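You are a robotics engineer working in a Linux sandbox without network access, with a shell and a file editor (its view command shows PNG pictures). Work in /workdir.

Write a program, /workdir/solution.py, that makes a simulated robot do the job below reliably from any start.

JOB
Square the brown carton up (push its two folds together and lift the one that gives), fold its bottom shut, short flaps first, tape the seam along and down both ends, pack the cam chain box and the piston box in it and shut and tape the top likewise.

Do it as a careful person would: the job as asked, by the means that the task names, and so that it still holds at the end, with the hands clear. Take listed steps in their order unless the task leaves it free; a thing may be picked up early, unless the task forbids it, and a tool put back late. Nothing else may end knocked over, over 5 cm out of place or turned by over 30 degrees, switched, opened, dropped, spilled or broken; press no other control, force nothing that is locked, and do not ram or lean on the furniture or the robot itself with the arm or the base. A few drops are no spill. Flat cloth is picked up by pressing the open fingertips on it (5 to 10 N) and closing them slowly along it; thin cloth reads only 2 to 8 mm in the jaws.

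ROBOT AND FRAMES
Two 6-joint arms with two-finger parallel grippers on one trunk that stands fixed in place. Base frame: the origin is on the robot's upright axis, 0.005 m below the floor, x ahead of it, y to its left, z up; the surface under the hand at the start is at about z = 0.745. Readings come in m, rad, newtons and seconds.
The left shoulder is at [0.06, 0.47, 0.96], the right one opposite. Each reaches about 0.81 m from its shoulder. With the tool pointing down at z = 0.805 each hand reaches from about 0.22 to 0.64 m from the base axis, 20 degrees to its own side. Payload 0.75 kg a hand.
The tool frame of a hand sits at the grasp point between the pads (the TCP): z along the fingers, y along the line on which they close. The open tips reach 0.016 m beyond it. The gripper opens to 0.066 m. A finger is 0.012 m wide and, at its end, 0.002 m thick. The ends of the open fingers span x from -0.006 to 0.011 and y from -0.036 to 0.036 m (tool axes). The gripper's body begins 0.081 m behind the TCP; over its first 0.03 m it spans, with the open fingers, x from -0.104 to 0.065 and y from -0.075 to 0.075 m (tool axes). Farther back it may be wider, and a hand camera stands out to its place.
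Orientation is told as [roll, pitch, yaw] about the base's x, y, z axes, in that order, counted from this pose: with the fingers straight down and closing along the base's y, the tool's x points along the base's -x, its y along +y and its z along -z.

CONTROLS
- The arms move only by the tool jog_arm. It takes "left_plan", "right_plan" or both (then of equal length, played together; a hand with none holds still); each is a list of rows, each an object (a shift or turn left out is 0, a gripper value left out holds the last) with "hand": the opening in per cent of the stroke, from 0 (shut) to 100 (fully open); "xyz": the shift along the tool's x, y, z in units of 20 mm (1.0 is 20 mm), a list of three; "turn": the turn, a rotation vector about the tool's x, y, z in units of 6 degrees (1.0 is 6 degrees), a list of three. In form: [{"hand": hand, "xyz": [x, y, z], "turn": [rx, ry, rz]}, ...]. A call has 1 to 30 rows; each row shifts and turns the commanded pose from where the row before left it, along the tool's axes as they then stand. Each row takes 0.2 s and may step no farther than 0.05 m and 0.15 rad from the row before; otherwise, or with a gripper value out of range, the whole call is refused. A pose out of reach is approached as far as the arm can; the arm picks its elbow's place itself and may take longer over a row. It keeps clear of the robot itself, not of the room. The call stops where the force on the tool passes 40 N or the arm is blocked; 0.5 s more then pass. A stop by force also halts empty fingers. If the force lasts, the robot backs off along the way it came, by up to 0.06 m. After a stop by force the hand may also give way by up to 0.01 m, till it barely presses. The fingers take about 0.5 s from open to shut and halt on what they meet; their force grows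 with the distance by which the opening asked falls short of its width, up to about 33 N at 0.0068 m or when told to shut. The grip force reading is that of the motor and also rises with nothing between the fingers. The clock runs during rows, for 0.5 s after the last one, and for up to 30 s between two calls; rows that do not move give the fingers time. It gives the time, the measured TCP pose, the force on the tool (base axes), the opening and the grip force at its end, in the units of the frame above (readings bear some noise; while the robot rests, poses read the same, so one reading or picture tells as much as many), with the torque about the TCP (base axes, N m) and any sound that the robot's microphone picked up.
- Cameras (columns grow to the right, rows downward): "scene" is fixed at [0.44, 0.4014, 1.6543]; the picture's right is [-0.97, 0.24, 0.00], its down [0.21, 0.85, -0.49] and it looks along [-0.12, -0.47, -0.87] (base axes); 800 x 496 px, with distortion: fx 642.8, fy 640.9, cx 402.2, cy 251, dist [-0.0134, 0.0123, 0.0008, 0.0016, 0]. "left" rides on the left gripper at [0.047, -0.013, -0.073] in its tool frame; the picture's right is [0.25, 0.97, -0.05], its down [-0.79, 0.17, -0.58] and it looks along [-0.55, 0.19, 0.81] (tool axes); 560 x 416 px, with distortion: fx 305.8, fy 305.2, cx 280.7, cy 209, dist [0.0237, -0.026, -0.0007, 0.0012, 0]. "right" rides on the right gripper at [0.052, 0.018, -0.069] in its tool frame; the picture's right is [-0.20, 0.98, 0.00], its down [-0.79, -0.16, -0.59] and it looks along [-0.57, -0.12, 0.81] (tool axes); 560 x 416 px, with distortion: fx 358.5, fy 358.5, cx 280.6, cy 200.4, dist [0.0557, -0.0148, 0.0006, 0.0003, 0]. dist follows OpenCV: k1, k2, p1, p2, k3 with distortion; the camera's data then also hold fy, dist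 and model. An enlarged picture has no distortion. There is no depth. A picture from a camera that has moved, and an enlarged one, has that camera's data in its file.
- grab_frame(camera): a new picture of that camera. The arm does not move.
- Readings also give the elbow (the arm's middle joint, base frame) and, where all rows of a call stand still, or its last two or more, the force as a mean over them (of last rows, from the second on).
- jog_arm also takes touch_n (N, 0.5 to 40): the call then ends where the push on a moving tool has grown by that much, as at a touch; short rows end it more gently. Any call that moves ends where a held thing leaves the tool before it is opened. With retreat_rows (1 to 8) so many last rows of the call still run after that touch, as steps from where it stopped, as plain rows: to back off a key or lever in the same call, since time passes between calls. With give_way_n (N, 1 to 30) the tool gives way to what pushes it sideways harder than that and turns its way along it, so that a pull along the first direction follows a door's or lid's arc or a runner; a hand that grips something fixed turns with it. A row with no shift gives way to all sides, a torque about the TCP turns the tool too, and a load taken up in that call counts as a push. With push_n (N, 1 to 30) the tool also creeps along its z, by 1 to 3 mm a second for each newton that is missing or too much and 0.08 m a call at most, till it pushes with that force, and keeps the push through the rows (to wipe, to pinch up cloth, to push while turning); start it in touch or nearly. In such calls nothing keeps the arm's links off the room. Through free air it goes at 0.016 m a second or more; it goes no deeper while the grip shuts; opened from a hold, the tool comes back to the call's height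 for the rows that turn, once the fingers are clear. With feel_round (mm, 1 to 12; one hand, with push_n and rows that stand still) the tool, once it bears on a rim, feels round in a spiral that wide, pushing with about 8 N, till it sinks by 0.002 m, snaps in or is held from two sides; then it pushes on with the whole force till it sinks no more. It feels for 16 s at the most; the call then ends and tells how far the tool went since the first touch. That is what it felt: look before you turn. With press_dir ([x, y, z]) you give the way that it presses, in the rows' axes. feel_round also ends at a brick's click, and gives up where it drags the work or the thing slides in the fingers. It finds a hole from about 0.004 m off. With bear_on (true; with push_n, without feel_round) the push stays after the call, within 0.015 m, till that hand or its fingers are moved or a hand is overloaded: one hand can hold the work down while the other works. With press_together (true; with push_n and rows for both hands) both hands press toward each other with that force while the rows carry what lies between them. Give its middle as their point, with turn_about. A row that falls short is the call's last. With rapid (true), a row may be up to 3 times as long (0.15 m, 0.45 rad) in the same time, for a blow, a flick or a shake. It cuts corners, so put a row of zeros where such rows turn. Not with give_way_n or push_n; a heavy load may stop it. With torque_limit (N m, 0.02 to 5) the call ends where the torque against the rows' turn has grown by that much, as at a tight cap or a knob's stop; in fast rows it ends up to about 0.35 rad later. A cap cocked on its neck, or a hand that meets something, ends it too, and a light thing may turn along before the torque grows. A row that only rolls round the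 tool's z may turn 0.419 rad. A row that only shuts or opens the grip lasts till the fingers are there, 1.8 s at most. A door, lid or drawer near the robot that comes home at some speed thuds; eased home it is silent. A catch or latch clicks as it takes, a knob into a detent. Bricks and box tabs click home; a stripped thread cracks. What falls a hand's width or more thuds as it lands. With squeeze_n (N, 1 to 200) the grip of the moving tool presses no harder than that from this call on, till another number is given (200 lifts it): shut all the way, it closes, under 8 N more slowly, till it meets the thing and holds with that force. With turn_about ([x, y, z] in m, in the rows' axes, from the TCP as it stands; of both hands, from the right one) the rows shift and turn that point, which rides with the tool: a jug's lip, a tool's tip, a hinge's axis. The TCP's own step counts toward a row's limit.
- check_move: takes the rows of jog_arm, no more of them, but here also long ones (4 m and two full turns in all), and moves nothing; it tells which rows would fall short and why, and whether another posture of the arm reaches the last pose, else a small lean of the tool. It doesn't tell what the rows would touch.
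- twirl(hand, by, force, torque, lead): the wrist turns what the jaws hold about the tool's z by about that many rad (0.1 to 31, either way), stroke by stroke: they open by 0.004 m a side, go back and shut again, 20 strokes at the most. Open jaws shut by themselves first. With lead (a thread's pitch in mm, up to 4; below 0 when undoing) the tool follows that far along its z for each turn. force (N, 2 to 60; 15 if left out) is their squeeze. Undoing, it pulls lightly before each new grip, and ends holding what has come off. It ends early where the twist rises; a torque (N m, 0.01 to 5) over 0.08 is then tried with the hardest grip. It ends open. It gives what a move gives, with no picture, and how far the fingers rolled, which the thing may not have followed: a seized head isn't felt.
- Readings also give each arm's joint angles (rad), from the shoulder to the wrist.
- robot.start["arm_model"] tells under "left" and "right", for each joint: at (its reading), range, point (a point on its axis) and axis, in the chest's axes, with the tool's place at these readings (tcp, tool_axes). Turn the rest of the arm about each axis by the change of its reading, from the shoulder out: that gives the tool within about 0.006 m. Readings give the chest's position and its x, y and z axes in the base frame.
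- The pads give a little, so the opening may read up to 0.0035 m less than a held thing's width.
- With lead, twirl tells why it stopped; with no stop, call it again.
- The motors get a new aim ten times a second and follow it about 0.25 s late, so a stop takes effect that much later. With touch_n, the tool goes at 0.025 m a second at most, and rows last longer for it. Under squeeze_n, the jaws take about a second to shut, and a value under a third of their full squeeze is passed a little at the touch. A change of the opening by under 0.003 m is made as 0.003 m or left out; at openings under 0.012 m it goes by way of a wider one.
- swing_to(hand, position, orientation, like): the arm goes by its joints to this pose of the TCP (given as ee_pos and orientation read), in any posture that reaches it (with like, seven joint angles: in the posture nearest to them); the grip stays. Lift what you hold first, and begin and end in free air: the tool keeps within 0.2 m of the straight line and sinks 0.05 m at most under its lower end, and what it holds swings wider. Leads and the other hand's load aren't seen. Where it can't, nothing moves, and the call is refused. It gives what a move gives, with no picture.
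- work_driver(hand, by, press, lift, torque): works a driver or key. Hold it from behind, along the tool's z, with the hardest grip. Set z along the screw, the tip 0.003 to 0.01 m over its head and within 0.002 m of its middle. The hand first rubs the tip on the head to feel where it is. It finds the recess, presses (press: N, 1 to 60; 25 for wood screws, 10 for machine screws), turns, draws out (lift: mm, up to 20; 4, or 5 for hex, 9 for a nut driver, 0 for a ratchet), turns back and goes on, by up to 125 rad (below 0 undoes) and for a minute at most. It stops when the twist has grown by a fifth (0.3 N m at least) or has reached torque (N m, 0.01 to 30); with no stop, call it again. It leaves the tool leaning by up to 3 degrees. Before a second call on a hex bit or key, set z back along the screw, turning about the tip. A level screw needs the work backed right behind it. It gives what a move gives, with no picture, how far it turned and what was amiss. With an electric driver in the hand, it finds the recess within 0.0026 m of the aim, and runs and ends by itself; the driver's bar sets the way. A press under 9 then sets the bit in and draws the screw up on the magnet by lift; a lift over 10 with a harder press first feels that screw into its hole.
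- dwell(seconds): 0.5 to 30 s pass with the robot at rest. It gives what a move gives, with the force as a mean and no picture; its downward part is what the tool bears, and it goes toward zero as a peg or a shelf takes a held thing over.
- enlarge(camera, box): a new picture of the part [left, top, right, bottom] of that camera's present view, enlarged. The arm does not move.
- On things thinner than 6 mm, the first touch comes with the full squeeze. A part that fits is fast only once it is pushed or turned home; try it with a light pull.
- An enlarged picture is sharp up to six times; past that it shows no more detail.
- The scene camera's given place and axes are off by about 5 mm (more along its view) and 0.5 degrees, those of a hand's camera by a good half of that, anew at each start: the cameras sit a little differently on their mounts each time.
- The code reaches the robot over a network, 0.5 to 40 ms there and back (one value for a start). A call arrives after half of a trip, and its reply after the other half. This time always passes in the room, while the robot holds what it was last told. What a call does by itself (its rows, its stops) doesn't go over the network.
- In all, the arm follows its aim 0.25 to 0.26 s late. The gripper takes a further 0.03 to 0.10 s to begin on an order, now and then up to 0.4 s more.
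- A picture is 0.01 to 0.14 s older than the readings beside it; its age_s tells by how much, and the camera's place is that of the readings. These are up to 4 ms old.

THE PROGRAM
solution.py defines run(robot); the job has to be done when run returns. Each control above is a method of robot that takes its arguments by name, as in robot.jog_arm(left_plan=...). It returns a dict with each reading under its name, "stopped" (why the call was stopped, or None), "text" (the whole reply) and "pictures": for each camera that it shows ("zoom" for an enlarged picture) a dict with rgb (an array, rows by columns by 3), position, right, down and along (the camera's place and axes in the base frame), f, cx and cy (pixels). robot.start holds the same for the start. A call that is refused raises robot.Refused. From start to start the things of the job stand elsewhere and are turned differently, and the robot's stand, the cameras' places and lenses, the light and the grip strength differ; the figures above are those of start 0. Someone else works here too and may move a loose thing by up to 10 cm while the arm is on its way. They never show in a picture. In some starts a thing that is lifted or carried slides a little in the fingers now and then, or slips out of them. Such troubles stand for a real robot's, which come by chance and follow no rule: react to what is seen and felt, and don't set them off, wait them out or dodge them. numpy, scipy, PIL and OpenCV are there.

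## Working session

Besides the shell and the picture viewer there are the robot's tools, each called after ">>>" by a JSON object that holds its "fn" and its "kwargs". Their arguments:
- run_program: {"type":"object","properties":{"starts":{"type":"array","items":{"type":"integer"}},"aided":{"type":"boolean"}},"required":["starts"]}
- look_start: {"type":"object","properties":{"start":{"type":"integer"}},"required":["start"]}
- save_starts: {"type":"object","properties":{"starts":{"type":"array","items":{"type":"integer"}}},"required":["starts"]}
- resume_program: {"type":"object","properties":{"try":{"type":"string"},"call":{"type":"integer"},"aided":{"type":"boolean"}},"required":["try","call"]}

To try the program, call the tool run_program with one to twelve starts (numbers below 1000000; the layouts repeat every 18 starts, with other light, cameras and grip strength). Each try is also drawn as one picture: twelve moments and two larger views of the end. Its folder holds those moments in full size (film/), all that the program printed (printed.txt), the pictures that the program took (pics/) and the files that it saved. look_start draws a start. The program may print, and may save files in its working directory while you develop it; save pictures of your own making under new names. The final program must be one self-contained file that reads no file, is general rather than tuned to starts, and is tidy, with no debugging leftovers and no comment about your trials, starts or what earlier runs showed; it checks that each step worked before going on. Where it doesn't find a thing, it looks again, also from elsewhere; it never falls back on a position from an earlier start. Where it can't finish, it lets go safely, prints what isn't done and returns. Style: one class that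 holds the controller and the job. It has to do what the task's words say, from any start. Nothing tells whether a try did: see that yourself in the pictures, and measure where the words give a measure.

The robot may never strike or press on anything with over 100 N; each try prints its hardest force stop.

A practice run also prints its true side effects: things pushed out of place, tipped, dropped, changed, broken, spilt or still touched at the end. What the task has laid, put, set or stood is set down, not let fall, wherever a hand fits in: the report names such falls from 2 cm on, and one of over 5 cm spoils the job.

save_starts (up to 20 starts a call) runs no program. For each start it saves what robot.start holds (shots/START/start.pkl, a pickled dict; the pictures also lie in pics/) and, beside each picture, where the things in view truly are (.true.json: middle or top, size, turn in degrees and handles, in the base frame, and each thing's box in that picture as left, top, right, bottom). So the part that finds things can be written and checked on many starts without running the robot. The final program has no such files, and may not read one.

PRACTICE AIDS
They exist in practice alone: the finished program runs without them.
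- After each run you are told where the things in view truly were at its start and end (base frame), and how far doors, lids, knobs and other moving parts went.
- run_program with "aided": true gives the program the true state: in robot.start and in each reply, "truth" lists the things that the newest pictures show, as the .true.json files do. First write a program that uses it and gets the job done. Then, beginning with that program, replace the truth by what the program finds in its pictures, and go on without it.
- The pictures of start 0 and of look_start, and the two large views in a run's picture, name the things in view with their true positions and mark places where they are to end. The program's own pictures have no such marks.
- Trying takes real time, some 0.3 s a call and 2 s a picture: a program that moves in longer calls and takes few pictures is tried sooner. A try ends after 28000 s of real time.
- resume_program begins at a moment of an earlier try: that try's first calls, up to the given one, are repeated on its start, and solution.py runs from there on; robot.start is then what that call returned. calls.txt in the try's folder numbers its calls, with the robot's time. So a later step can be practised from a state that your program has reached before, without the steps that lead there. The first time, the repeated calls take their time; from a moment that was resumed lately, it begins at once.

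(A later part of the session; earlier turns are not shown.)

```bash
cd /workdir && python3 -c "
import json,pickle
for i in range(18):
    T={}
    for c in ('scene','left','right'):
        for t in json.load(open(f'shots/{i}/pics/000_{c}.true.json'))['things']: T[t['name']]=t
    s=pickle.load(open(f'shots/{i}/start.pkl','rb'))
    def g(n):
        for k in T:
            if k.endswith(n): return T[k]
    def f(n):
        t=g(n)
        return '-' if t is None else f\"{t['centre']} {t['size'] if n!='leaflet' else ''} {t['yaw']} {t.get('handles','')}\".replace(', ',',').replace('0.','.')
    print(i,'C',f(' carton'),'G',f('tape gun'),'L',f('leaflet'))
    print('   cam',f('cam chain box'),'pis',f('piston box'),'cam',s['pictures']['scene']['position'].round(2),[round(s['pictures'][c]['f']) for c in ('scene','left','right')])
"
```

```text
0 C [.364,-.133,.747] [.24,.101,.004] -97.0  G [.394,-.51,.774] [.307,.125,.058] 25.0 [[.316,-.565,.774]] L [.67,-.22,.878]  -119.0 
   cam [.354,.149,.759] [.106,.05,.027] -94.0  pis [.491,.141,.77] [.072,.052,.05] 86.0  cam [0.44 0.4  1.65] [643, 306, 358]
1 C [.497,-.258,.749] [.24,.101,.004] -125.0  G - L -
   cam [.376,.102,.76] [.106,.05,.027] 91.0  pis [.536,.017,.772] [.073,.052,.05] 15.0  cam [0.26 0.98 1.99] [662, 352, 359]
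2 C - G [.464,-.524,.769] [.307,.125,.058] 9.0 [[.374,-.556,.769]] L [.682,-.118,.873]  -84.0 
   cam [.333,.177,.754] [.105,.05,.027] -95.0  pis [.464,.18,.765] [.072,.052,.05] -123.0  cam [ 0.2  -0.73  1.49] [503, 370, 365]
3 C [.43,-.106,.733] [.24,.101,.004] -8.0  G [.442,-.512,.761] [.307,.125,.058] 15.0 [[.356,-.553,.761]] L -
   cam [.368,.182,.745] [.103,.049,.026] -74.0  pis [.574,.228,.756] [.071,.051,.049] -116.0  cam [0.38 0.61 1.45] [581, 303, 305]
4 C [.372,-.147,.743] [.24,.101,.004] -98.0  G - L -
   cam [.385,.217,.755] [.108,.051,.028] 124.0  pis [.521,.166,.767] [.074,.053,.051] 78.0  cam [0.58 0.72 1.38] [607, 347, 339]
5 C [.422,-.101,.742] [.24,.101,.004] -87.0  G [.495,-.521,.769] [.307,.125,.058] -9.0 [[.4,-.524,.769]] L [.784,-.103,.873]  -95.0 
   cam [.325,.145,.753] [.104,.049,.026] 5.0  pis [.479,.146,.764] [.071,.051,.049] -108.0  cam [0.09 0.33 1.61] [518, 352, 358]
6 C [.392,-.082,.745] [.24,.101,.004] -64.0  G - L -
   cam [.279,.212,.757] [.109,.052,.028] -91.0  pis [.379,.214,.769] [.075,.054,.052] 114.0  cam [-0.18  0.26  1.51] [595, 346, 344]
7 C [.41,-.241,.746] [.24,.101,.004] -112.0  G [.315,-.707,.773] [.307,.125,.058] -15.0 [[.22,-.699,.773]] L [.714,-.404,.877]  -118.0 
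   cam [.371,-.027,.758] [.105,.049,.027] 129.0  pis [.475,-.024,.769] [.071,.051,.049] -16.0  cam [0.46 0.78 1.64] [662, 342, 316]
8 C [.419,-.091,.752] [.24,.101,.004] -81.0  G - L -
   cam [.359,.222,.763] [.103,.049,.026] -66.0  pis [.459,.171,.774] [.07,.051,.049] 125.0  cam [ 0.31 -0.64  1.55] [509, 322, 304]
9 C [.443,-.109,.743] [.24,.101,.004] -85.0  G - L -
   cam [.352,.145,.755] [.107,.05,.027] 153.0  pis [.432,.219,.767] [.073,.052,.05] -69.0  cam [ 0.21 -0.62  1.58] [636, 309, 308]
10 C - G [.374,-.474,.765] [.307,.125,.058] -24.0 [[.281,-.453,.765]] L [.66,-.109,.869]  -98.0 
   cam [.375,.271,.75] [.105,.05,.027] 168.0  pis [.533,.183,.761] [.072,.052,.05] -11.0  cam [-0.01 -0.13  1.73] [627, 318, 333]
11 C [.381,-.018,.737] [.24,.101,.004] -85.0  G - L -
   cam [.256,.292,.749] [.11,.052,.028] -129.0  pis [.37,.272,.761] [.075,.054,.052] 125.0  cam [ 0.28 -0.63  1.51] [530, 300, 327]
12 C [.467,-.086,.747] [.24,.101,.004] -106.0  G [.502,-.473,.774] [.307,.125,.058] .0 [[.409,-.49,.774]] L [.777,-.001,.878]  -102.0 
   cam [.379,.217,.759] [.108,.051,.028] 36.0  pis [.533,.221,.771] [.074,.053,.051] 13.0  cam [0.39 0.66 1.45] [638, 319, 293]
13 C [.37,-.1,.746] [.24,.101,.004] -62.0  G - L -
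   cam [.327,.134,.757] [.107,.05,.027] -176.0  pis [.442,.165,.769] [.073,.052,.05] 172.0  cam [ 0.23 -0.64  1.54] [630, 350, 339]
14 C [.39,-.14,.749] [.24,.101,.004] -87.0  G [.438,-.503,.776] [.307,.125,.058] -14.0 [[.343,-.497,.776]] L -
   cam [.37,.198,.761] [.108,.051,.028] -102.0  pis [.479,.224,.773] [.074,.053,.051] -32.0  cam [ 0.16 -0.65  1.57] [559, 351, 333]
15 C [.433,-.11,.735] [.24,.101,.004] -84.0  G - L -
   cam [.446,.224,.747] [.105,.049,.027] 14.0  pis [.571,.158,.758] [.071,.051,.049] 15.0  cam [0.15 0.89 1.56] [464, 364, 365]
16 C [.411,-.143,.75] [.24,.101,.004] -78.0  G [.466,-.508,.777] [.307,.125,.058] -24.0 [[.374,-.486,.777]] L -
   cam [.353,.13,.761] [.102,.048,.026] 103.0  pis [.489,.237,.773] [.07,.05,.048] 22.0  cam [0.19 0.68 1.36] [662, 285, 326]
17 C [.446,-.138,.732] [.24,.101,.004] -94.0  G [.399,-.57,.759] [.307,.125,.058] 6.0 [[.308,-.597,.759]] L -
   cam [.485,.074,.743] [.105,.05,.027] -92.0  pis [.594,.092,.755] [.072,.052,.05] 12.0  cam [0.38 0.94 1.54] [676, 284, 364]
```

```bash
cd /workdir && cat > solution.py <<'EOF'
import numpy as np, os, time
def run(robot):
    print(os.getcwd(), [k for k in robot.start])
    t=time.time()
    r=robot.enlarge(camera="scene", box=[510,0,800,180])
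    print(r['text'], {k:(v if k!='rgb' else v.shape) for k,v in r['pictures']['zoom'].items()})
    r=robot.enlarge(camera="scene", box=[510,150,800,350])
    r=robot.enlarge(camera="scene", box=[580,360,800,496])
    print(time.time()-t); t=time.time()
    r=robot.jog_arm(left_plan=[{"xyz":[0,0,-1]}])
    print(time.time()-t); t=time.time()
    print(r['text'], list(r), list(r['pictures']))
    print(r.get('truth'))
    r=robot.check_move(left_plan=[{"xyz":[0,0,-30]}])
    print(r)
    r=robot.dwell(seconds=0.5)
    print(r['text'], list(r), list(r['pictures']))
EOF
```

```text
(no output)
```

>>> {"fn": "run_program", "kwargs": {"starts": [9], "aided": true}}

```text
start 9: the program ran to its end; ended at 2 s after 6 calls; force stops 0; side effects: none; picture: runs/002_start9/film.png
truly, at the start (base frame, m): brown carton middle [0.443, -0.109, 0.743], turned -85.0 degrees; cam chain box middle [0.352, 0.145, 0.755], turned 153.0 degrees; brown carton inside top [0.398, -0.114, 0.83], turned -85.0 degrees; piston box middle [0.432, 0.219, 0.767], turned -69.0 degrees; brown carton left bottom flap middle [0.35, -0.083, 0.75], turned to 0.0 degrees (shut 90.0, open 0.0); brown carton front bottom flap middle [0.349, -0.118, 0.743], turned to 0.0 degrees (shut 90.0, open 0.0); brown carton left wall middle [0.439, -0.074, 0.75], turned to 2.0 degrees (shut 90.0, open 0.0); brown carton back bottom flap middle [0.365, -0.287, 0.753], turned to 0.0 degrees (shut 90.0, open 0.0); brown carton left top flap middle [0.529, -0.066, 0.75], turned to 0.0 degrees (shut 90.0, open 0.0); brown carton right bottom flap middle [0.372, -0.322, 0.746], turned to -0.0 degrees (shut 90.0, open 0.0); brown carton back wall middle [0.458, -0.279, 0.753], turned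 to 178.0 degrees (shut 90.0, open 0.0); brown carton front top flap middle [0.536, -0.101, 0.743], turned to 0.0 degrees (shut 90.0, open 0.0); brown carton right wall middle [0.461, -0.314, 0.746], turned to 2.0 degrees (shut 90.0, open 0.0)
truly, at the end (base frame, m): brown carton middle [0.443, -0.109, 0.743], turned -85.0 degrees; cam chain box middle [0.352, 0.145, 0.755], turned 153.0 degrees; brown carton inside top [0.398, -0.114, 0.83], turned -85.0 degrees; piston box middle [0.432, 0.219, 0.767], turned -69.0 degrees; brown carton left bottom flap middle [0.35, -0.083, 0.75], turned to 0.0 degrees (shut 90.0, open 0.0); brown carton front bottom flap middle [0.349, -0.118, 0.743], turned to 0.0 degrees (shut 90.0, open 0.0); brown carton left wall middle [0.439, -0.074, 0.75], turned to 2.0 degrees (shut 90.0, open 0.0); brown carton back bottom flap middle [0.365, -0.287, 0.753], turned to 0.0 degrees (shut 90.0, open 0.0); brown carton right bottom flap middle [0.372, -0.322, 0.746], turned to -0.0 degrees (shut 90.0, open 0.0); brown carton left top flap middle [0.529, -0.066, 0.75], turned to 0.0 degrees (shut 90.0, open 0.0); brown carton back wall middle [0.458, -0.279, 0.753], turned to 178.0 degrees (shut 90.0, open 0.0); brown carton front top flap middle [0.536, -0.101, 0.743], turned to 0.0 degrees (shut 90.0, open 0.0); brown carton right wall middle [0.461, -0.314, 0.746], turned to 2.0 degrees (shut 90.0, open 0.0)
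truly, parts that move: brown carton left bottom flap turns from 90 (shut) to 0 (open) degrees: 0 at the start, 0 to 0 on the way, 0 at the end; brown carton front bottom flap turns from 90 (shut) to 0 (open) degrees: 0 at the start, 0 to 0 on the way, 0 at the end; brown carton left wall turns from 90 (shut) to 0 (open) degrees: 2 at the start, 2 to 2 on the way, 2 at the end; brown carton back bottom flap turns from 90 (shut) to 0 (open) degrees: 0 at the start, 0 to 0 on the way, 0 at the end; brown carton left top flap turns from 90 (shut) to 0 (open) degrees: 0 at the start, 0 to 0 on the way, 0 at the end; brown carton right bottom flap turns from 90 (shut) to 0 (open) degrees: -0 at the start, -0 to -0 on the way, -0 at the end; brown carton back wall turns from 90 (shut) to 0 (open) degrees: 178 at the start, 178 to 178 on the way, 178 at the end; brown carton front top flap turns from 90 (shut) to 0 (open) degrees: 0 at the start, 0 to 0 on the way, 0 at the end
 back bottom flap', 'centre': [0.365, -0.287, 0.753], 'handles': [[0.334, -0.329, 0.753]], 'moves': 'turns', 'axis': [0.09, -1.0, 0.0], 'pivot': [0.408, -0.283, 0.753], 'now': 0.0, 'shut_open': [90.0, 0.0]}, {'name': 'brown carton left top flap', 'centre': [0.529, -0.066, 0.75], 'handles': [[0.563, -0.063, 0.75]], 'moves': 'turns', 'axis': [-0.09, 1.0, -0.03], 'pivot': [0.486, -0.07, 0.75], 'now': 0.0, 'shut_open': [90.0, 0.0]}, {'name': 'brown carton right bottom flap', 'centre': [0.372, -0.322, 0.746], 'handles': [[0.335, -0.298, 0.745]], 'moves': 'turns', 'axis': [-0.09, 1.0, -0.03], 'pivot': [0.415, -0.318, 0.746], 'now': -0.0, 'shut_open': [90.0, 0.0]}, {'name': 'brown carton back wall', 'centre': [0.458, -0.279, 0.753], 'moves': 'turns', 'axis': [-1.0, -0.09, 0.0], 'pivot': [0.469, -0.398, 0.751],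 'now': 178.0, 'shut_open': [90.0, 0.0]}, {'name': 'brown carton front top flap', 'centre': [0.536, -0.101, 0.743], 'handles': [[0.571, -0.098, 0.743]], 'moves': 'turns', 'axis': [0.09, -1.0, 0.0], 'pivot': [0.493, -0.105, 0.743], 'now': 0.0, 'shut_open': [90.0, 0.0]}, {'name': 'brown carton right wall', 'centre': [0.461, -0.314, 0.746], 'moves': 'turns', 'axis': [-1.0, -0.09, 0.0], 'pivot': [0.454, -0.229, 0.745], 'now': 2.0, 'shut_open': [90.0, 0.0]}], 'pictures': {}}
time_s: 1.9
left_ee_pos: [0.3265, 0.1374, 1.0388]
left_orientation: [0.014, 0.012, 0.0]
left_wrist_force: [-7.6, 10.8, -9.1]
left_mean force: [-7.69, 10.55, -8.8]
left_ft_torque: [-0.4, -0.17, -0.03]
left_opening: 0.0659
left_grip_force: 0.0
left_joint angles: [0.895, 0.244, 0.0, 1.321, 0.002, 1.595, 0.894]
left_elbow: [0.141, 0.3681, 1.237]
right_ee_pos: [0.2743, -0.0971, 1.0698]
right_orientation: [-0.012, 0.003, 0.0]
right_wrist_force: [-3.1, -4.0, -4.0]
right_mean force: [-2.09, -4.16, -3.99]
right_ft_torque: [0.37, -0.06, 0.04]
right_opening: 0.0659
right_grip_force: 0.0
right_joint angles: [1.051, 0.26, 0.0, 1.192, -0.002, 1.702, 1.049]
right_elbow: [0.1269, -0.353, 1.2348]
chest position: [-0.0001, 0.0, 0.9599]
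chest axes: [[1.0, 0.0, 0.0], [0.0, 1.0, 0.0], [0.0, 0.0, 1.0]] ['stopped', 'text', 'time_s', 'left_ee_pos', 'left_orientation', 'left_wrist_force', 'left_mean force', 'left_ft_torque', 'left_opening', 'left_grip_force', 'left_joint angles', 'left_elbow', 'right_ee_pos', 'right_orientation', 'right_wrist_force', 'right_mean force', 'right_ft_torque', 'right_opening', 'right_grip_force', 'right_joint angles', 'right_elbow', 'chest position', 'chest axes', 'truth', 'pictures'] []
```

```bash
cd /workdir && ls runs runs/002_start9 runs/002_start9/*/; cut -c1-600 runs/002_start9/printed.txt | grep -v -E "^(left|right|chest)_? ?" ; cat runs/002_start9/calls.txt; cat runs/002_start9/pics/*zoom*.json | head -c 600
```

```text
runs:
002_start9

runs/002_start9:
calls.txt
film
film.png
pics
printed.txt
solution.py

runs/002_start9/film/:
00_0s.png
01_0s.png
02_0s.png
03_0s.png
04_0s.png
05_0s.png
06_2s.png
07_2s.png
08_2s.png
09_2s.png
10_2s.png
11_2s.png

runs/002_start9/pics/:
000_left.json
000_left.png
000_right.json
000_right.png
000_scene.json
000_scene.png
001_zoom.json
001_zoom.png
002_zoom.json
002_zoom.png
003_zoom.json
003_zoom.png
/workdir/runs/002_start9 ['stopped', 'text', 'time_s', 'left_ee_pos', 'left_orientation', 'left_wrist_force', 'left_ft_torque', 'left_opening', 'left_grip_force', 'left_joint angles', 'left_elbow', 'right_ee_pos', 'right_orientation', 'right_wrist_force', 'right_ft_torque', 'right_opening', 'right_grip_force', 'right_joint angles', 'right_elbow', 'chest position', 'chest axes', 'truth', 'pictures', 'arm_model']
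2.75 times; it has an f, cx and cy of its own {'position': array([ 0.2113, -0.6168,  1.5753]), 'right': array([ 0.9498, -0.313 ,  0.    ]), 'down': array([-0.2577, -0.7821, -0.5674]), 'along': array([ 0.1776,  0.5389, -0.8235]), 'f': 1750.0, 'cx': -272.4, 'cy': 694.0, 'age_s': 0.025, 'rgb': (499, 800, 3)}
1.4717905521392822
0.4062061309814453
time_s: 0.9
[{'name': 'brown carton', 'centre': [0.443, -0.109, 0.743], 'size': [0.24, 0.101, 0.004], 'yaw': -85.0, 'tilt': 0, 'foot_top_z': [0.742, 0.745]}, {'name': 'cam chain box', 'centre': [0.352, 0.145, 0.755], 'size': [0.107, 0.05, 0.027], 'yaw': 153.0, 'tilt': 0, 'foot_top_z': [0.742, 0.769]}, {'name': 'brown carton inside', 'top': [0.398, -0.114, 0.83], 'size': [0.228, 0.158], 'yaw': -85.0}, {'name': 'piston box', 'centre': [0.432, 0.219, 0.767], 'size': [0.073, 0.052, 0.05], 'yaw': -69.0, 'tilt': 0, 'foot_top_z': [0.742, 0.792]}, {'name': 'brown carton left bottom flap', 'centre': [0.35, -0.083,
{'stopped': None, 'text': 'left hand would fall short: row 1 (row 1: joint 5 at its end (1 is at the shoulder); short by 0.464 m and 0.0 rad; no clear posture reaches the last pose from here)', 'left hand would fall short': 'row 1 (row 1: joint 5 at its end (1 is at the shoulder); short by 0.464 m and 0.0 rad; no clear posture reaches the last pose from here)', 'truth': [{'name': 'brown carton', 'centre': [0.443, -0.109, 0.743], 'size': [0.24, 0.101, 0.004], 'yaw': -85.0, 'tilt': 0, 'foot_top_z': [0.742, 0.745]}, {'name': 'cam chain box', 'centre': [0.352, 0.145, 0.755], 'size': [0.107, 0.05, 
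time_s: 1.9
1 0.1 s enlarge
2 0.1 s enlarge
3 0.1 s enlarge
4 0.9 s jog_arm
5 0.9 s check_move
6 1.9 s dwell
{"position": [0.2113, -0.6168, 1.5753], "right": [0.9498, -0.313, 0.0], "down": [-0.2577, -0.7821, -0.5674], "along": [0.1776, 0.5389, -0.8235], "f": 1750.0, "cx": -272.4, "cy": 694.0, "age_s": 0.025}{"position": [0.2113, -0.6168, 1.5753], "right": [0.9498, -0.313, 0.0], "down": [-0.2577, -0.7821, -0.5674], "along": [0.1776, 0.5389, -0.8235], "f": 1583.4, "cx": -208.4, "cy": 252.3, "age_s": 0.021}{"position": [0.2113, -0.6168, 1.5753], "right": [0.9498, -0.313, 0.0], "down": [-0.2577, -0.7821, -0.5674], "along": [0.1776, 0.5389, -0.8235], "f": 2306.5, "cx": -613.5, "cy": -393.8, "age_s": 0.028
```

```bash
cd /workdir && cat > mont.py <<'EOF'
#!/usr/bin/env python3
"""mont.py out cols width files..."""
import sys, cv2, numpy as np, os
def mont(out, cols, w, files):
    ims=[]
    for f in files:
        im=cv2.imread(f) if isinstance(f,str) else f
        im=cv2.resize(im,(w,int(im.shape[0]*w/im.shape[1])),interpolation=cv2.INTER_AREA)
        if isinstance(f,str): cv2.putText(im,os.path.basename(f)[:-4],(4,14),0,0.45,(0,255,0),1)
        ims.append(im)
    rows=[]
    for i in range(0,len(ims),cols):
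        r=ims[i:i+cols]; h=max(x.shape[0] for x in r)
        r=[np.pad(x,((0,h-x.shape[0]),(0,0),(0,0))) for x in r]+[np.zeros((h,w,3),np.uint8)]*(cols-len(r))
        rows.append(np.hstack(r))
    cv2.imwrite(out,np.vstack(rows))
if __name__=='__main__': mont(sys.argv[1],int(sys.argv[2]),int(sys.argv[3]),sys.argv[4:])
EOF
python3 mont.py view/a.png 2 800 runs/002_start9/pics/00[123]_zoom.png runs/002_start9/film/00_0s.png; python3 -c "
import cv2; print(cv2.imread('runs/002_start9/film/00_0s.png').shape, cv2.imread('runs/002_start9/film.png').shape)"
```

```text
(400, 640, 3) (1000, 1280, 3)
```

View /workdir/view/a.png

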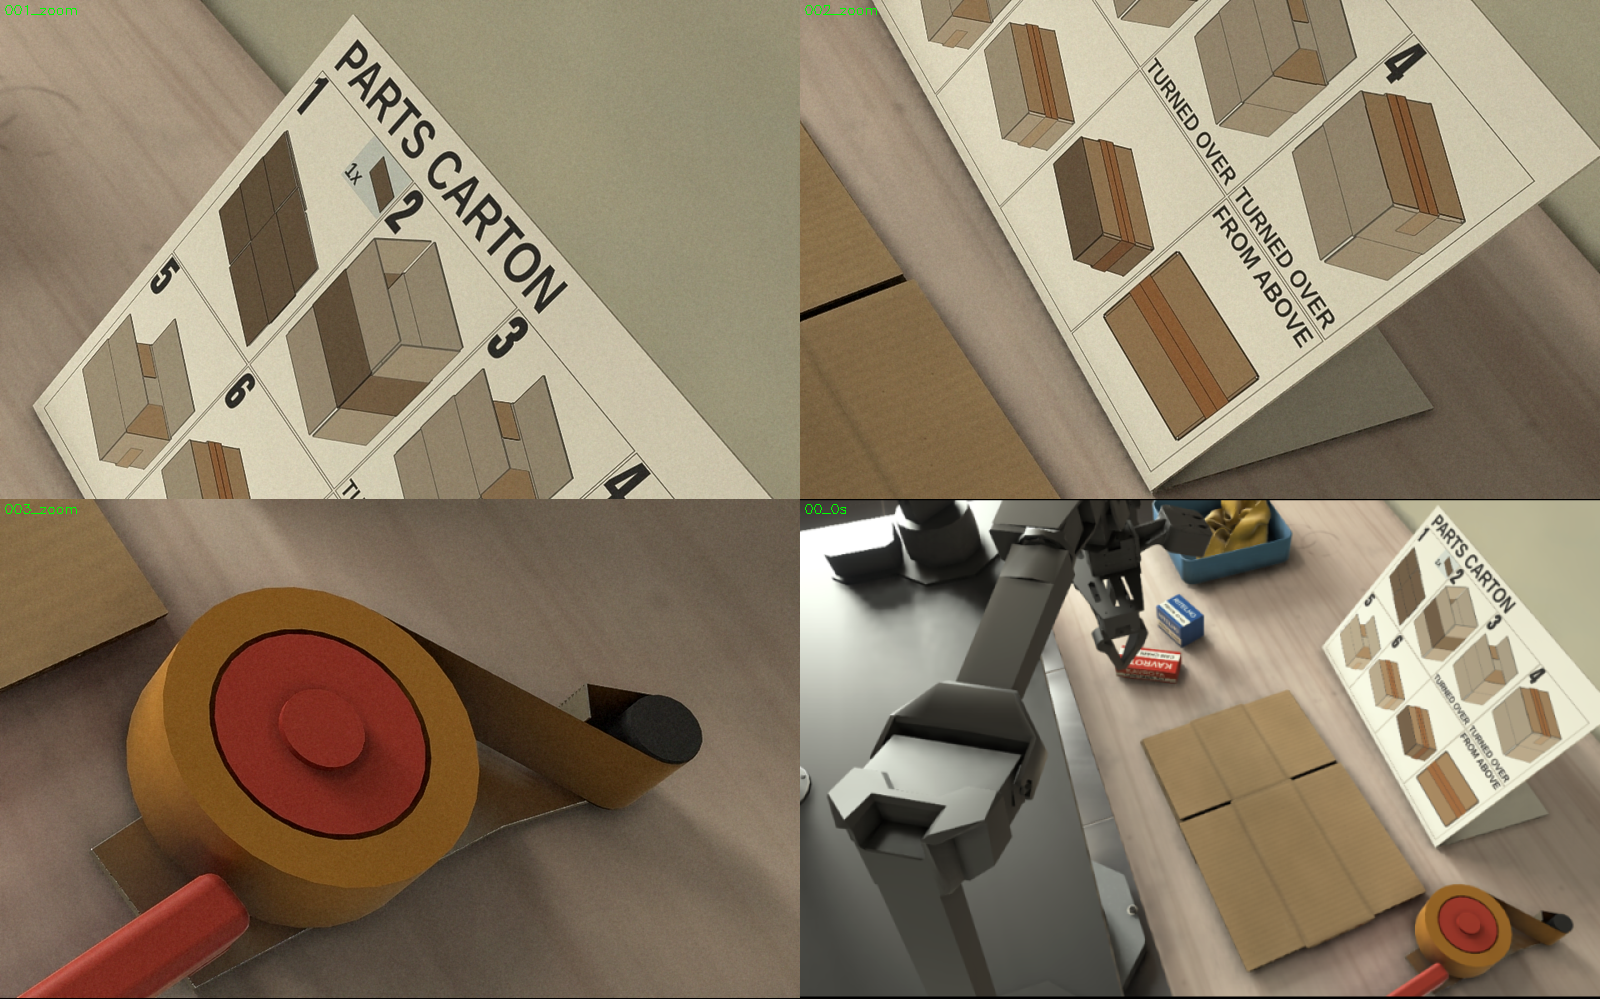

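```bash
cd /workdir && cat > kin.py <<'EOF'
import numpy as np
from scipy.spatial.transform import Rotation as Rot
R0=np.diag([-1.,1,-1])
def rv(v): return Rot.from_rotvec(v).as_matrix()
def from_rpy(o): return Rot.from_euler('xyz',o).as_matrix()@R0
def fk(m,q):
    R=np.eye(3); p=np.zeros(3); pts=[]
    for a,pt,q0,qi in zip(m['axis'],m['point'],m['at'],q):
        pts.append(R@np.array(pt)+p)
        r=rv(np.array(a)*(qi-q0)); pt=np.array(pt)
        p=p+R@(pt-r@pt); R=R@r
    return R@np.array(m['tcp'])+p, R@np.array(m['tool_axes']).T, pts
EOF
python3 -c "
import pickle,numpy as np
from kin import *
np.set_printoptions(precision=4,suppress=True)
for i in (0,1,15):
  s=pickle.load(open(f'shots/{i}/start.pkl','rb'))
  for h in ('left','right'):
    m=s['arm_model'][h]
    p,R,pts=fk(m,[0]*7)
    print(h,p,R.round(3).tolist(),np.array(pts).round(4).tolist())
    print(abs(from_rpy(s[h+'_orientation'])-np.array(m['tool_axes']).T).max())
for i in range(18):
  s=pickle.load(open(f'shots/{i}/start.pkl','rb'))
  print(i,s['left_ee_pos'],s['left_orientation'],s['right_ee_pos'],s['right_orientation'],s['chest position'])
"
```

```text
left [0.1194 0.47   0.7998] [[1.0, 0.001, -0.001], [-0.001, 1.0, 0.0], [0.001, -0.0, 1.0]] [[0.06, 0.47, -0.0481], [0.06, 0.47, 0.0], [0.06, 0.47, 0.0], [0.1195, 0.4701, 0.3], [0.1195, 0.47, 0.5], [0.1194, 0.4701, 0.6], [0.1195, 0.47, 0.7048]]
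0.001300291663489602
right [ 0.1195 -0.47    0.7997] [[1.0, -0.001, -0.001], [0.001, 1.0, 0.0], [0.001, -0.0, 1.0]] [[0.06, -0.47, -0.048], [0.06, -0.47, 0.0], [0.06, -0.47, 0.0], [0.1195, -0.47, 0.3], [0.1195, -0.47, 0.5], [0.1195, -0.47, 0.6], [0.1195, -0.47, 0.7047]]
0.0007002233310966777
left [0.1195 0.47   0.7998] [[1.0, 0.001, -0.001], [-0.001, 1.0, 0.0], [0.001, -0.0, 1.0]] [[0.06, 0.47, -0.0481], [0.06, 0.47, 0.0], [0.06, 0.47, 0.0], [0.1196, 0.47, 0.3], [0.1197, 0.47, 0.5], [0.1196, 0.47, 0.6], [0.1197, 0.47, 0.7048]]
0.001108932207948679
right [ 0.1195 -0.47    0.7997] [[1.0, -0.001, -0.001], [0.001, 1.0, -0.0], [0.001, 0.0, 1.0]] [[0.06, -0.47, -0.048], [0.06, -0.47, 0.0], [0.06, -0.47, 0.0], [0.1196, -0.47, 0.3], [0.1196, -0.47, 0.5], [0.1196, -0.47, 0.6], [0.1196, -0.47, 0.7047]]
0.0007001666658333367
left [0.1194 0.4699 0.7997] [[1.0, 0.001, -0.001], [-0.001, 1.0, -0.0], [0.001, 0.0, 1.0]] [[0.06, 0.47, -0.0481], [0.06, 0.47, 0.0], [0.06, 0.47, 0.0], [0.1195, 0.47, 0.3], [0.1195, 0.47, 0.4999], [0.1195, 0.47, 0.6], [0.1195, 0.47, 0.7046]]
0.0005118996758017902
right [ 0.1194 -0.47    0.7997] [[1.0, -0.001, -0.001], [0.001, 1.0, 0.0], [0.001, 0.0, 1.0]] [[0.06, -0.47, -0.048], [0.06, -0.47, 0.0], [0.06, -0.47, 0.0], [0.1196, -0.47, 0.3], [0.1196, -0.47, 0.4999], [0.1195, -0.47, 0.5999], [0.1195, -0.47, 0.7048]]
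0.00039994966689968297
0 [0.2727, 0.1004, 1.07] [0.01, 0.005, -0.002] [0.3478, -0.232, 1.0024] [-0.005, 0.009, 0.0] [-0.0002, -0.0, 0.96]
1 [0.3876, 0.6285, 1.0324] [-0.016, 0.031, 0.0] [0.3803, -0.2952, 1.075] [-0.007, 0.01, 0.002] [0.0001, 0.0002, 0.96]
2 [0.3466, 0.0712, 1.0022] [0.01, 0.007, -0.002] [0.3577, -0.2164, 1.0092] [-0.007, 0.01, 0.0] [-0.0001, 0.0001, 0.96]
3 [0.3157, 0.1615, 1.0736] [0.012, 0.007, 0.0] [0.3957, -0.1347, 0.9766] [-0.011, 0.009, 0.002] [-0.0, 0.0001, 0.9599]
4 [0.3256, 0.1396, 1.0345] [0.012, 0.009, 0.0] [0.267, -0.1134, 1.0655] [-0.012, 0.007, 0.0] [0.0, -0.0, 0.9599]
5 [0.3791, 0.1758, 0.9912] [0.01, 0.011, -0.002] [0.3695, -0.1956, 0.9883] [-0.009, 0.009, 0.0] [0.0, 0.0001, 0.96]
6 [0.3227, 0.1452, 1.0366] [0.007, 0.009, 0.0] [0.3397, -0.0996, 1.0344] [-0.013, 0.009, -0.002] [-0.0001, 0.0, 0.9599]
7 [0.4008, 0.5979, 1.0303] [-0.014, 0.035, 0.0] [0.3233, -0.3877, 1.0126] [-0.004, 0.011, 0.0] [0.0, 0.0, 0.96]
8 [0.2658, 0.1164, 1.0641] [0.012, 0.007, -0.002] [0.2682, -0.1099, 1.0776] [-0.012, 0.007, 0.0] [-0.0, 0.0001, 0.96]
9 [0.3267, 0.1366, 1.0211] [0.01, 0.01, 0.0] [0.2739, -0.0967, 1.0697] [-0.011, 0.007, 0.0] [-0.0001, 0.0, 0.9599]
10 [0.373, 0.1891, 1.012] [0.009, 0.01, 0.0] [0.3144, -0.1633, 1.0515] [-0.009, 0.009, 0.0] [0.0001, 0.0, 0.9599]
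11 [0.4263, 0.3387, 1.0336] [0.005, 0.012, -0.002] [0.2859, -0.0463, 1.0393] [-0.014, 0.005, 0.002] [0.0001, -0.0, 0.9599]
12 [0.3282, 0.133, 1.0085] [0.007, 0.008, 0.001] [0.3987, -0.1223, 0.9653] [-0.009, 0.009, 0.0] [-0.0, 0.0, 0.9599]
13 [0.2771, 0.0854, 1.0626] [0.011, 0.007, 0.0] [0.3164, -0.1603, 1.0647] [-0.007, 0.007, 0.002] [-0.0, 0.0001, 0.96]
14 [0.3427, 0.088, 0.9659] [0.014, 0.009, -0.002] [0.38, -0.1745, 0.9917] [-0.009, 0.008, 0.002] [0.0, 0.0001, 0.96]
15 [0.3319, 0.7093, 0.976] [-0.021, 0.028, -0.001] [0.3184, -0.1543, 1.0625] [-0.01, 0.007, 0.002] [0.0, -0.0, 0.96]
16 [0.3366, 0.1109, 0.9956] [0.01, 0.007, 0.0] [0.3545, -0.2226, 1.0639] [-0.009, 0.009, 0.0] [0.0001, -0.0, 0.96]
17 [0.3571, 0.6787, 1.0124] [-0.021, 0.03, 0.0] [0.3988, -0.2891, 1.0393] [-0.007, 0.012, 0.0] [0.0001, -0.0, 0.9599]
```

```bash
cd /workdir && cat > lib.py <<'EOF'
"""Development helpers (not part of the final program)."""
import numpy as np, cv2, pickle
from scipy.spatial.transform import Rotation as Rot
np.set_printoptions(precision=4, suppress=True, linewidth=200)
A=lambda *v: np.array(v,float)
X,Y,Z=np.eye(3)
R0=np.diag([-1.,1,-1])
D=np.pi/180
SH={'left':A(.06,.47,.96),'right':A(.06,-.47,.96)}
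LO=A(-3.054,-1.815,.035,-3.054,-1.8326,-3.054); HI=A(3.054,1.2217,3.1067,3.054,2.199,3.054)
def rv(v): return Rot.from_rotvec(v).as_matrix()
def lg(R): return Rot.from_matrix(R).as_rotvec()
def unit(v): return v/np.linalg.norm(v)
def from_rpy(o): return Rot.from_euler('xyz',o).as_matrix()@R0
def to_rpy(R): return Rot.from_matrix(R@R0.T).as_euler('xyz')
def frame(z,x=None,y=None):
    z=unit(np.array(z,float))
    if x is not None:
        y=unit(np.cross(z,x)); x=np.cross(y,z)
    else:
        x=unit(np.cross(y,z)); y=np.cross(z,x)
    return np.column_stack([x,y,z])
def Rz(a): c,s=np.cos(a),np.sin(a); return np.array([[c,-s,0],[s,c,0],[0,0,1.]])
def Ry(a): c,s=np.cos(a),np.sin(a); return np.array([[c,0,s],[0,1.,0],[-s,0,c]])
def Rx(a): c,s=np.cos(a),np.sin(a); return np.array([[1.,0,0],[0,c,-s],[0,s,c]])
def q6(h,j):
    q=np.array(j,float)[[0,1,3,4,5,6]]
    return q*A(-1,1,1,-1,1,-1) if h=='left' else q
def fk(h,q,full=False):
    R1=Rz(q[0]); R2=R1@Ry(q[1]); e=SH[h]+R2@A(.0595,0,.3); R3=R2@Ry(q[2]); w=e+.3*R3[:,2]
    R4=R3@Rz(q[3]); R5=R4@Ry(q[4]); R=R5@Rz(q[5]); p=w+.1997*R[:,2]
    if full: return p,R,[SH[h],SH[h],e,w,w,w],[Z,R1[:,1],R1[:,1],R3[:,2],R4[:,1],R[:,2]]
    return p,R
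def wrap(a): return (a+np.pi)%(2*np.pi)-np.pi
def ik(h,p,R):
    w=p-.1997*R[:,2]-SH[h]; a=np.hypot(.0595,.3); off=np.arctan2(.0595,.3); d=np.linalg.norm(w)
    c=(d*d-a*a-.09)/(2*a*.3)
    if abs(c)>1: return []
    b=np.arccos(c); q1=np.arctan2(w[1],w[0])
    q2=np.arctan2(np.hypot(w[0],w[1]),w[2])-np.arctan2(.3*np.sin(b),a+.3*np.cos(b))-off; q3=b+off
    M=(Rz(q1)@Ry(q2+q3)).T@R
    q5=np.arccos(np.clip(M[2,2],-1,1)); q4=np.arctan2(M[1,2],M[0,2]); q7=np.arctan2(M[2,1],-M[2,0])
    S=[A(q1,q2,q3,q4,q5,q7),A(q1,q2,q3,wrap(q4+np.pi),-q5,wrap(q7+np.pi))]
    return [q for q in S if (q>=LO).all() and (q<=HI).all()]
def project(c,P):
    P=np.asarray(P,float)-c['position']; z=P@c['along']; x=P@c['right']/z; y=P@c['down']/z
    if 'dist' in c:
        k1,k2,p1,p2,k3=c['dist']; r=x*x+y*y; g=1+k1*r+k2*r*r+k3*r**3
        x,y=x*g+2*p1*x*y+p2*(r+2*x*x),y*g+p1*(r+2*y*y)+2*p2*x*y
    return np.stack([c['cx']+c['f']*x,c['cy']+c.get('fy',c['f'])*y],-1)
def ray(c,uv):
    uv=np.asarray(uv,float); K=np.array([[c['f'],0,c['cx']],[0,c.get('fy',c['f']),c['cy']],[0,0,1]])
    n=cv2.undistortPoints(uv.reshape(-1,1,2),K,np.array(c.get('dist',np.zeros(5)),float)).reshape(uv.shape)
    return n[...,:1]*np.array(c['right'])+n[...,1:]*np.array(c['down'])+np.array(c['along'])
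def onz(c,uv,z):
    d=ray(c,uv); o=np.array(c['position']); return o+d*((z-o[2])/d[...,2:])
class Ctl:
    def __init__(s,robot):
        s.robot=robot; s.r=robot.start; s.cmd={}; s.n=0
        for h in SH: s.cmd[h]=s.pose(h)
    def pose(s,h): return np.array(s.r[h+'_ee_pos']),from_rpy(s.r[h+'_orientation'])
    def q(s,h): return q6(h,s.r[h+'_joint angles'])
    def F(s,h): return np.array(s.r.get(h+'_mean force',s.r[h+'_wrist_force']))
    def T(s,name):
        for t in s.r['truth']:
            if t['name'].endswith(name): return t
    def show(s,h,tag=''):
        p,R=s.pose(h); c,Rc=s.cmd[h]
        print(f"{tag} t={s.r['time_s']} {h[0]} p={p} err_mm={((p-c)*1e3).round(1)} rot={(lg(R@Rc.T)/D).round(1)} F={s.F(h).round(1)} M={s.r[h+'_ft_torque']} open={s.r[h+'_opening']} {s.r['stopped'] or ''}")
    def play(s,paths,grip=None,**kw):
        n=len(next(iter(paths.values())))
        for i in range(0,n,30):
            plans={}
            for h,path in paths.items():
                p,R=s.cmd[h]; rows=[]
                for p1,R1 in path[i:i+30]:
                    rows.append({'xyz':(R.T@(p1-p)/.02).tolist(),'turn':(lg(R.T@R1)/(6*D)).tolist()}); p,R=p1,R1
                if grip and h in grip and i==0: rows[0]['hand']=grip[h]
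                plans[h+'_plan']=rows; s.cmd[h]=(p,R)
            s.r=s.robot.jog_arm(**plans,**kw)
            if s.r['stopped']:
                print('STOP',s.r['stopped'])
                for h in paths: s.cmd[h]=s.pose(h)
                return False
        return True
    def go(s,step=.03,turn=.12,grip=None,left=None,right=None,**kw):
        """left/right: a pose or list of poses (p,R); R may be None."""
        W={h:(w if isinstance(w,list) else [w]) for h,w in (('left',left),('right',right)) if w is not None}
        cur={h:s.cmd[h] for h in W}; paths={h:[] for h in W}
        for k in range(len(next(iter(W.values())))):
            tg={h:(np.array(W[h][k][0],float),cur[h][1] if W[h][k][1] is None else W[h][k][1]) for h in W}
            n=max(1,*[int(np.ceil(max(np.linalg.norm(tg[h][0]-cur[h][0])/step,np.linalg.norm(lg(tg[h][1]@cur[h][1].T))/turn)-1e-6)) for h in W])
            for h in W:
                w=lg(tg[h][1]@cur[h][1].T)
                paths[h]+=[(cur[h][0]+(tg[h][0]-cur[h][0])*t,rv(w*t)@cur[h][1]) for t in np.arange(1,n+1)/n]
            cur=tg
        return s.play(paths,grip,**kw)
    def to(s,h,p,R=None,**kw): return s.go(**{h:(p,R)},**kw)
    def by(s,h,d,**kw): return s.to(h,s.cmd[h][0]+np.array(d,float),**kw)
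    def joint_to(s,h,p,R,pick=None,grip=None):
        q0=min(ik(h,*s.cmd[h]),key=lambda q:abs(q-s.q(h)).sum()); S=ik(h,np.array(p,float),R)
        assert S,('unreachable',h,p)
        q1=min(S,key=pick or (lambda q:abs(q-q0).sum()))
        n=2
        while True:
            path=[fk(h,q0+(q1-q0)*t) for t in np.arange(n+1)/n]
            if all(np.linalg.norm(a[0]-b[0])<.04 and np.linalg.norm(lg(a[1].T@b[1]))<.13 for a,b in zip(path,path[1:])) and abs(q1-q0).max()/n<.2: break
            n+=1
        return s.play({h:path[1:]},grip and {h:grip})
    def grip(s,h,v,n=2,**kw):
        s.r=s.robot.jog_arm(**{h+'_plan':[{'hand':v}]+[{}]*n},**kw)
    def wait(s,t=.5): s.r=s.robot.dwell(seconds=t)
    def pic(s,cam,name=None,at=None,size=None,box=None):
        if at is not None:
            c=s.scene(); u=project(c,at); w=size*c['f']/((np.array(at)-c['position'])@c['along'])/2
            w=min(w,399); hh=w*.62; u=np.clip(u,[w,hh],[800-w,496-hh]); box=[int(u[0]-w),int(u[1]-hh),int(u[0]+w),int(u[1]+hh)]
        r=s.robot.enlarge(camera=cam,box=box) if box else s.robot.grab_frame(camera=cam)
        c=r['pictures']['zoom' if box else cam]
        if 'truth' in r: s.r['truth']=r['truth']
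        if name:
            cv2.imwrite(f'v{s.n:02d}_{name}.png',c['rgb'][...,::-1])
            pickle.dump((c,{k:v for k,v in s.r.items() if k!='pictures'}),open(f'v{s.n:02d}_{name}.pkl','wb')); s.n+=1
        return c
    def scene(s):
        if not hasattr(s,'_scene'):
            s._scene=s.robot.start.get('pictures',{}).get('scene') or s.pic('scene')
        return s._scene
EOF
cat > solution.py <<'EOF'
import sys; sys.path.insert(0,'/workdir')
from lib import *
def run(robot):
    c=Ctl(robot)
    g=c.T('tape gun'); print(g)
    h='right'
    for i in range(3):
        c.by(h,[0,0,0]); c.show(h,'zero')
    for d in ([0,0,.05],[0,0,-.05],[.05,0,0],[-.05,0,0],[0,-.05,0],[0,.05,0],[0,0,.002],[0,0,.002],[0,0,.002],[0,0,.002]):
        c.by(h,d); c.show(h,str(d))
    c.joint_to('left',A(.3,.4,1.05),R0); c.show('left')
    G=A(*g['centre']); u=Rz(g['yaw']*D)@X; v=np.cross(Z,u)
    camp=A(.052,.018,-.069); along=A(-.57,-.12,.81)
    nose=G+.11*u
    for name,tg,d,dist in (('top',G,-Z,.33),('nosetop',nose,-Z,.2),('left',nose,unit(-v-Z*.9),.22),('right',nose,unit(v-Z*.9),.22),('back',nose,unit(u*.7-v*.5-Z),.25)):
        best=None
        for roll in range(0,360,10):
            R=rv(d*roll*D)@frame(d,x=X)@frame(along,x=X).T
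            p=tg-d*dist-R@camp
            for q in ik(h,p,R):
                cost=R[2,2]*3+abs(q[3])*.5+abs(q[5])*.1
                if best is None or cost<best[0]: best=(cost,p,R,q)
        print(name,best[1],best[3]/D)
        c.joint_to(h,best[1],best[2]); c.show(h)
        c.pic(h,name)
EOF
```

```text
(no output)
```

>>> {"fn": "run_program", "kwargs": {"starts": [2], "aided": true}}

```text
start 2: the program ran to its end; ended at 30 s after 24 calls; force stops 0; side effects: none; picture: runs/003_start2/film.png
truly, at the start (base frame, m): cam chain box middle [0.333, 0.177, 0.754], turned -95.0 degrees; brown carton inside top [0.251, -0.161, 0.829], turned -87.0 degrees; piston box middle [0.464, 0.18, 0.765], turned -123.0 degrees; brown carton front top flap middle [0.389, -0.153, 0.742], turned to 0.0 degrees (shut 90.0, open 0.0); brown carton left top flap middle [0.383, -0.119, 0.749], turned to 0.0 degrees (shut 90.0, open 0.0); brown carton back top flap middle [0.398, -0.323, 0.752], turned to 0.0 degrees (shut 90.0, open 0.0); brown carton left wall middle [0.293, -0.123, 0.749], turned to 2.0 degrees (shut 90.0, open 0.0); brown carton back wall middle [0.304, -0.328, 0.752], turned to 178.0 degrees (shut 90.0, open 0.0); brown carton right top flap middle [0.396, -0.358, 0.745], turned to -0.0 degrees (shut 90.0, open 0.0); brown carton right wall middle [0.306, -0.363, 0.745], turned to 2.0 degrees (shut 90.0, open 0.0); brown carton front bottom flap middle [0.202, -0.163, 0.742], turned to 0.0 degrees (shut 90.0, open 0.0); brown carton left bottom flap middle [0.204, -0.128, 0.749], turned to 0.0 degrees (shut 90.0, open 0.0); brown carton back bottom flap middle [0.211, -0.333, 0.752], turned to 0.0 degrees (shut 90.0,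 open 0.0); brown carton right bottom flap middle [0.216, -0.368, 0.745], turned to -0.0 degrees (shut 90.0, open 0.0); carton leaflet middle [0.682, -0.118, 0.873], turned -84.0 degrees; red tape gun middle [0.464, -0.524, 0.769], turned 9.0 degrees
truly, at the end (base frame, m): cam chain box middle [0.333, 0.177, 0.754], turned -95.0 degrees; piston box middle [0.464, 0.18, 0.765], turned -123.0 degrees; red tape gun middle [0.464, -0.524, 0.769], turned 9.0 degrees; brown carton right top flap middle [0.396, -0.358, 0.745], turned to -0.0 degrees (shut 90.0, open 0.0); brown carton back top flap middle [0.398, -0.323, 0.752], turned to 0.0 degrees (shut 90.0, open 0.0); brown carton right wall middle [0.306, -0.363, 0.745], turned to 2.0 degrees (shut 90.0, open 0.0); brown carton back wall middle [0.304, -0.328, 0.752], turned to 178.0 degrees (shut 90.0, open 0.0); blue work t-shirt middle [0.533, -0.749, 0.786], its own corners (two of the hem, then the upper outer ends) [[0.485, -0.845, 0.742], [0.505, -0.814, 0.742], [0.567, -0.848, 0.771], [0.553, -0.846, 0.744]], the middle of its top edge [0.558, -0.692, 0.819], 12% lying open; brown carton right bottom flap middle [0.216, -0.368, 0.745], turned to -0.0 degrees (shut 90.0, open 0.0); brown carton back bottom flap middle [0.211, -0.333, 0.752], turned to 0.0 degrees (shut 90.0, open 0.0); brown carton front top flap middle [0.389, -0.153, 0.742], turned to 0.0 degrees (shut 90.0, open 0.0); brown carton left top flap middle [0.383, -0.119, 0.749], turned to 0.0 degrees (shut 90.0, open 0.0); blue towel tub middle [0.569, 0.419, 0.768], turned -93.0 degrees; carton leaflet middle [0.682, -0.118, 0.873], turned -84.0 degrees; yellow towel middle [0.589, 0.421, 0.768], its own corners [[0.555, 0.413, 0.745],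 [0.497, 0.35, 0.763], [0.526, 0.362, 0.772], [0.68, 0.533, 0.767]], 21% lying open; brown carton left wall middle [0.293, -0.123, 0.749], turned to 2.0 degrees (shut 90.0, open 0.0)
truly, parts that move: brown carton front top flap turns from 90 (shut) to 0 (open) degrees: 0 at the start, 0 to 0 on the way, 0 at the end; brown carton left top flap turns from 90 (shut) to 0 (open) degrees: 0 at the start, 0 to 0 on the way, 0 at the end; brown carton back top flap turns from 90 (shut) to 0 (open) degrees: 0 at the start, 0 to 0 on the way, 0 at the end; brown carton left wall turns from 90 (shut) to 0 (open) degrees: 2 at the start, 2 to 2 on the way, 2 at the end; brown carton back wall turns from 90 (shut) to 0 (open) degrees: 178 at the start, 178 to 178 on the way, 178 at the end; brown carton right top flap turns from 90 (shut) to 0 (open) degrees: -0 at the start, -0 to -0 on the way, -0 at the end; brown carton right wall turns from 90 (shut) to 0 (open) degrees: 2 at the start, 2 to 2 on the way, 2 at the end; brown carton front bottom flap turns from 90 (shut) to 0 (open) degrees: 0 at the start, 0 to 0 on the way, 0 at the end
 4.2 4.6] M=[-0.3, 0.15, -0.03] open=0.066 
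[0.05, 0, 0] t=5.0 r p=[ 0.4057 -0.2167  1.0102] err_mm=[-2.  -0.3  1. ] rot=[ 0.3 -0.2 -0.1] F=[-14.2  -8.9  -6.6] M=[0.13, -0.3, -0.03] open=0.066 
[-0.05, 0, 0] t=6.0 r p=[ 0.3622 -0.2169  1.0022] err_mm=[ 4.5 -0.5 -7. ] rot=[-0.6  0.9  0. ] F=[13.8 10.8  3.8] M=[-0.27, 0.27, 0.04] open=0.066 
[0, -0.05, 0] t=6.9 r p=[ 0.3597 -0.2637  1.0035] err_mm=[ 2.   2.7 -5.7] rot=[-0.4  0.9  0. ] F=[13.2  9.3  3.2] M=[-0.24, 0.25, -0.07] open=0.066 
[0, 0.05, 0] t=7.8 r p=[ 0.3581 -0.2187  1.0107] err_mm=[ 0.4 -2.3  1.5] rot=[ 0.3 -0.2 -0. ] F=[-11.1 -10.3  -6.5] M=[0.16, -0.3, 0.03] open=0.066 
[0, 0, 0.002] t=8.5 r p=[ 0.3579 -0.2178  1.0123] err_mm=[ 0.2 -1.4  1.1] rot=[ 0.3 -0.2 -0. ] F=[-10.6 -10.6  -5.8] M=[0.24, -0.33, 0.02] open=0.066 
[0, 0, 0.002] t=9.3 r p=[ 0.3576 -0.2176  1.0138] err_mm=[-0.1 -1.2  0.6] rot=[ 0.2 -0.1 -0. ] F=[-10.2 -10.6  -6.6] M=[0.19, -0.31, 0.04] open=0.066 
[0, 0, 0.002] t=10.0 r p=[ 0.3576 -0.2175  1.015 ] err_mm=[-0.1 -1.1 -0.2] rot=[ 0.2 -0.1 -0. ] F=[-10.4  -8.1  -6.9] M=[0.21, -0.29, 0.03] open=0.066 
[0, 0, 0.002] t=10.7 r p=[ 0.3574 -0.2179  1.0168] err_mm=[-0.3 -1.5 -0.4] rot=[ 0.1  0.1 -0. ] F=[-9.7 -8.  -7.7] M=[0.19, -0.26, 0.0] open=0.066 
 t=13.7 l p=[0.2986 0.4013 1.0512] err_mm=[-1.4  1.3  1.2] rot=[-0.5  0.7  0.1] F=[12.1 -4.   6.9] M=[0.25, 0.42, 0.03] open=0.066 
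top [ 0.4648 -0.532   1.0111] [-12.1914  35.5076  53.8077   8.8147 125.4504   3.3268]
 t=16.2 r p=[ 0.4661 -0.526   1.0113] err_mm=[1.3 6.  0.2] rot=[ 0.2 -0.4 -0.1] F=[-25.1   5.1  -6.2] M=[-0.21, -0.27, -0.1] open=0.066 
nosetop [ 0.5694 -0.5141  0.8811] [-13.5488  62.4752  28.0284  25.1482 115.6933  34.8173]
 t=17.8 r p=[ 0.5707 -0.5099  0.8822] err_mm=[1.3 4.2 1.1] rot=[0.7 0.3 0.6] F=[-26.6   7.7  -0.7] M=[-0.1, 0.06, 0.02] open=0.066 
left [ 0.5517 -0.4141  0.8612] [ 11.4315  38.2455  71.9663 -12.7204  76.2713  77.2171]
 t=20.2 r p=[ 0.5505 -0.4129  0.8459] err_mm=[ -1.2   1.2 -15.3] rot=[ 0.7  2.1 -0.1] F=[23.6  4.3 -2.8] M=[0.05, 0.27, -0.07] open=0.066 
right [ 0.5952 -0.6008  0.8594] [ -16.8686   59.4524   32.1148    8.7925   99.5378 -119.2038]
 t=25.6 r p=[ 0.5957 -0.5973  0.857 ] err_mm=[ 0.5  3.5 -2.4] rot=[ 0.7  0.2 -0.2] F=[-32.5  10.5  -1.2] M=[-0.19, -0.26, -0.07] open=0.066 
back [ 0.4776 -0.4671  0.8944] [  1.2166  15.1955 102.7417  -2.0424  57.3479  17.8108]
 t=29.5 r p=[ 0.4793 -0.4686  0.8855] err_mm=[ 1.7 -1.5 -8.9] rot=[0.9 1.5 0.1] F=[17.9 -0.4 -2.2] M=[0.07, 0.35, -0.03] open=0.066
```

```bash
cd /workdir && head -7 runs/003_start2/printed.txt; python3 mont.py view/a.png 3 560 runs/003_start2/v*.png
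```

```text
{'name': 'red tape gun', 'centre': [0.464, -0.524, 0.769], 'size': [0.307, 0.125, 0.058], 'yaw': 9.0, 'tilt': 0, 'foot_top_z': [0.74, 0.798], 'handles': [[0.374, -0.556, 0.769]]}
zero t=0.8 r p=[ 0.3576 -0.2161  1.0092] err_mm=[-0.1  0.3  0. ] rot=[0. 0. 0.] F=[-2.5 -1.4 -1.6] M=[-0.05, -0.15, -0.02] open=0.066 
zero t=1.5 r p=[ 0.3576 -0.2161  1.0092] err_mm=[-0.1  0.3  0. ] rot=[0. 0. 0.] F=[-3.3 -1.8 -1.9] M=[-0.03, -0.14, -0.03] open=0.066 
zero t=2.2 r p=[ 0.3576 -0.2161  1.0092] err_mm=[-0.1  0.3  0. ] rot=[0. 0. 0.] F=[-3.1 -1.8 -2.5] M=[-0.02, -0.15, -0.02] open=0.066 
[0, 0, 0.05] t=3.2 r p=[ 0.3584 -0.2163  1.0541] err_mm=[ 0.7  0.1 -5.1] rot=[-0.4  0.5  0. ] F=[-5.6 -2.4 -8.2] M=[0.12, -0.3, -0.07] open=0.066 
[0, 0, -0.05] t=4.1 r p=[ 0.3594 -0.2155  1.0132] err_mm=[1.7 0.9 4. ] rot=[ 0.3 -0.2 -0. ] F=[4.6 4.2 4.6] M=[-0.3, 0.15, -0.03] open=0.066 
[0.05, 0, 0] t=5.0 r p=[ 0.4057 -0.2167  1.0102] err_mm=[-2.  -0.3  1. ] rot=[ 0.3 -0.2 -0.1] F=[-14.2  -8.9  -6.6] M=[0.13, -0.3, -0.03] open=0.066 
```

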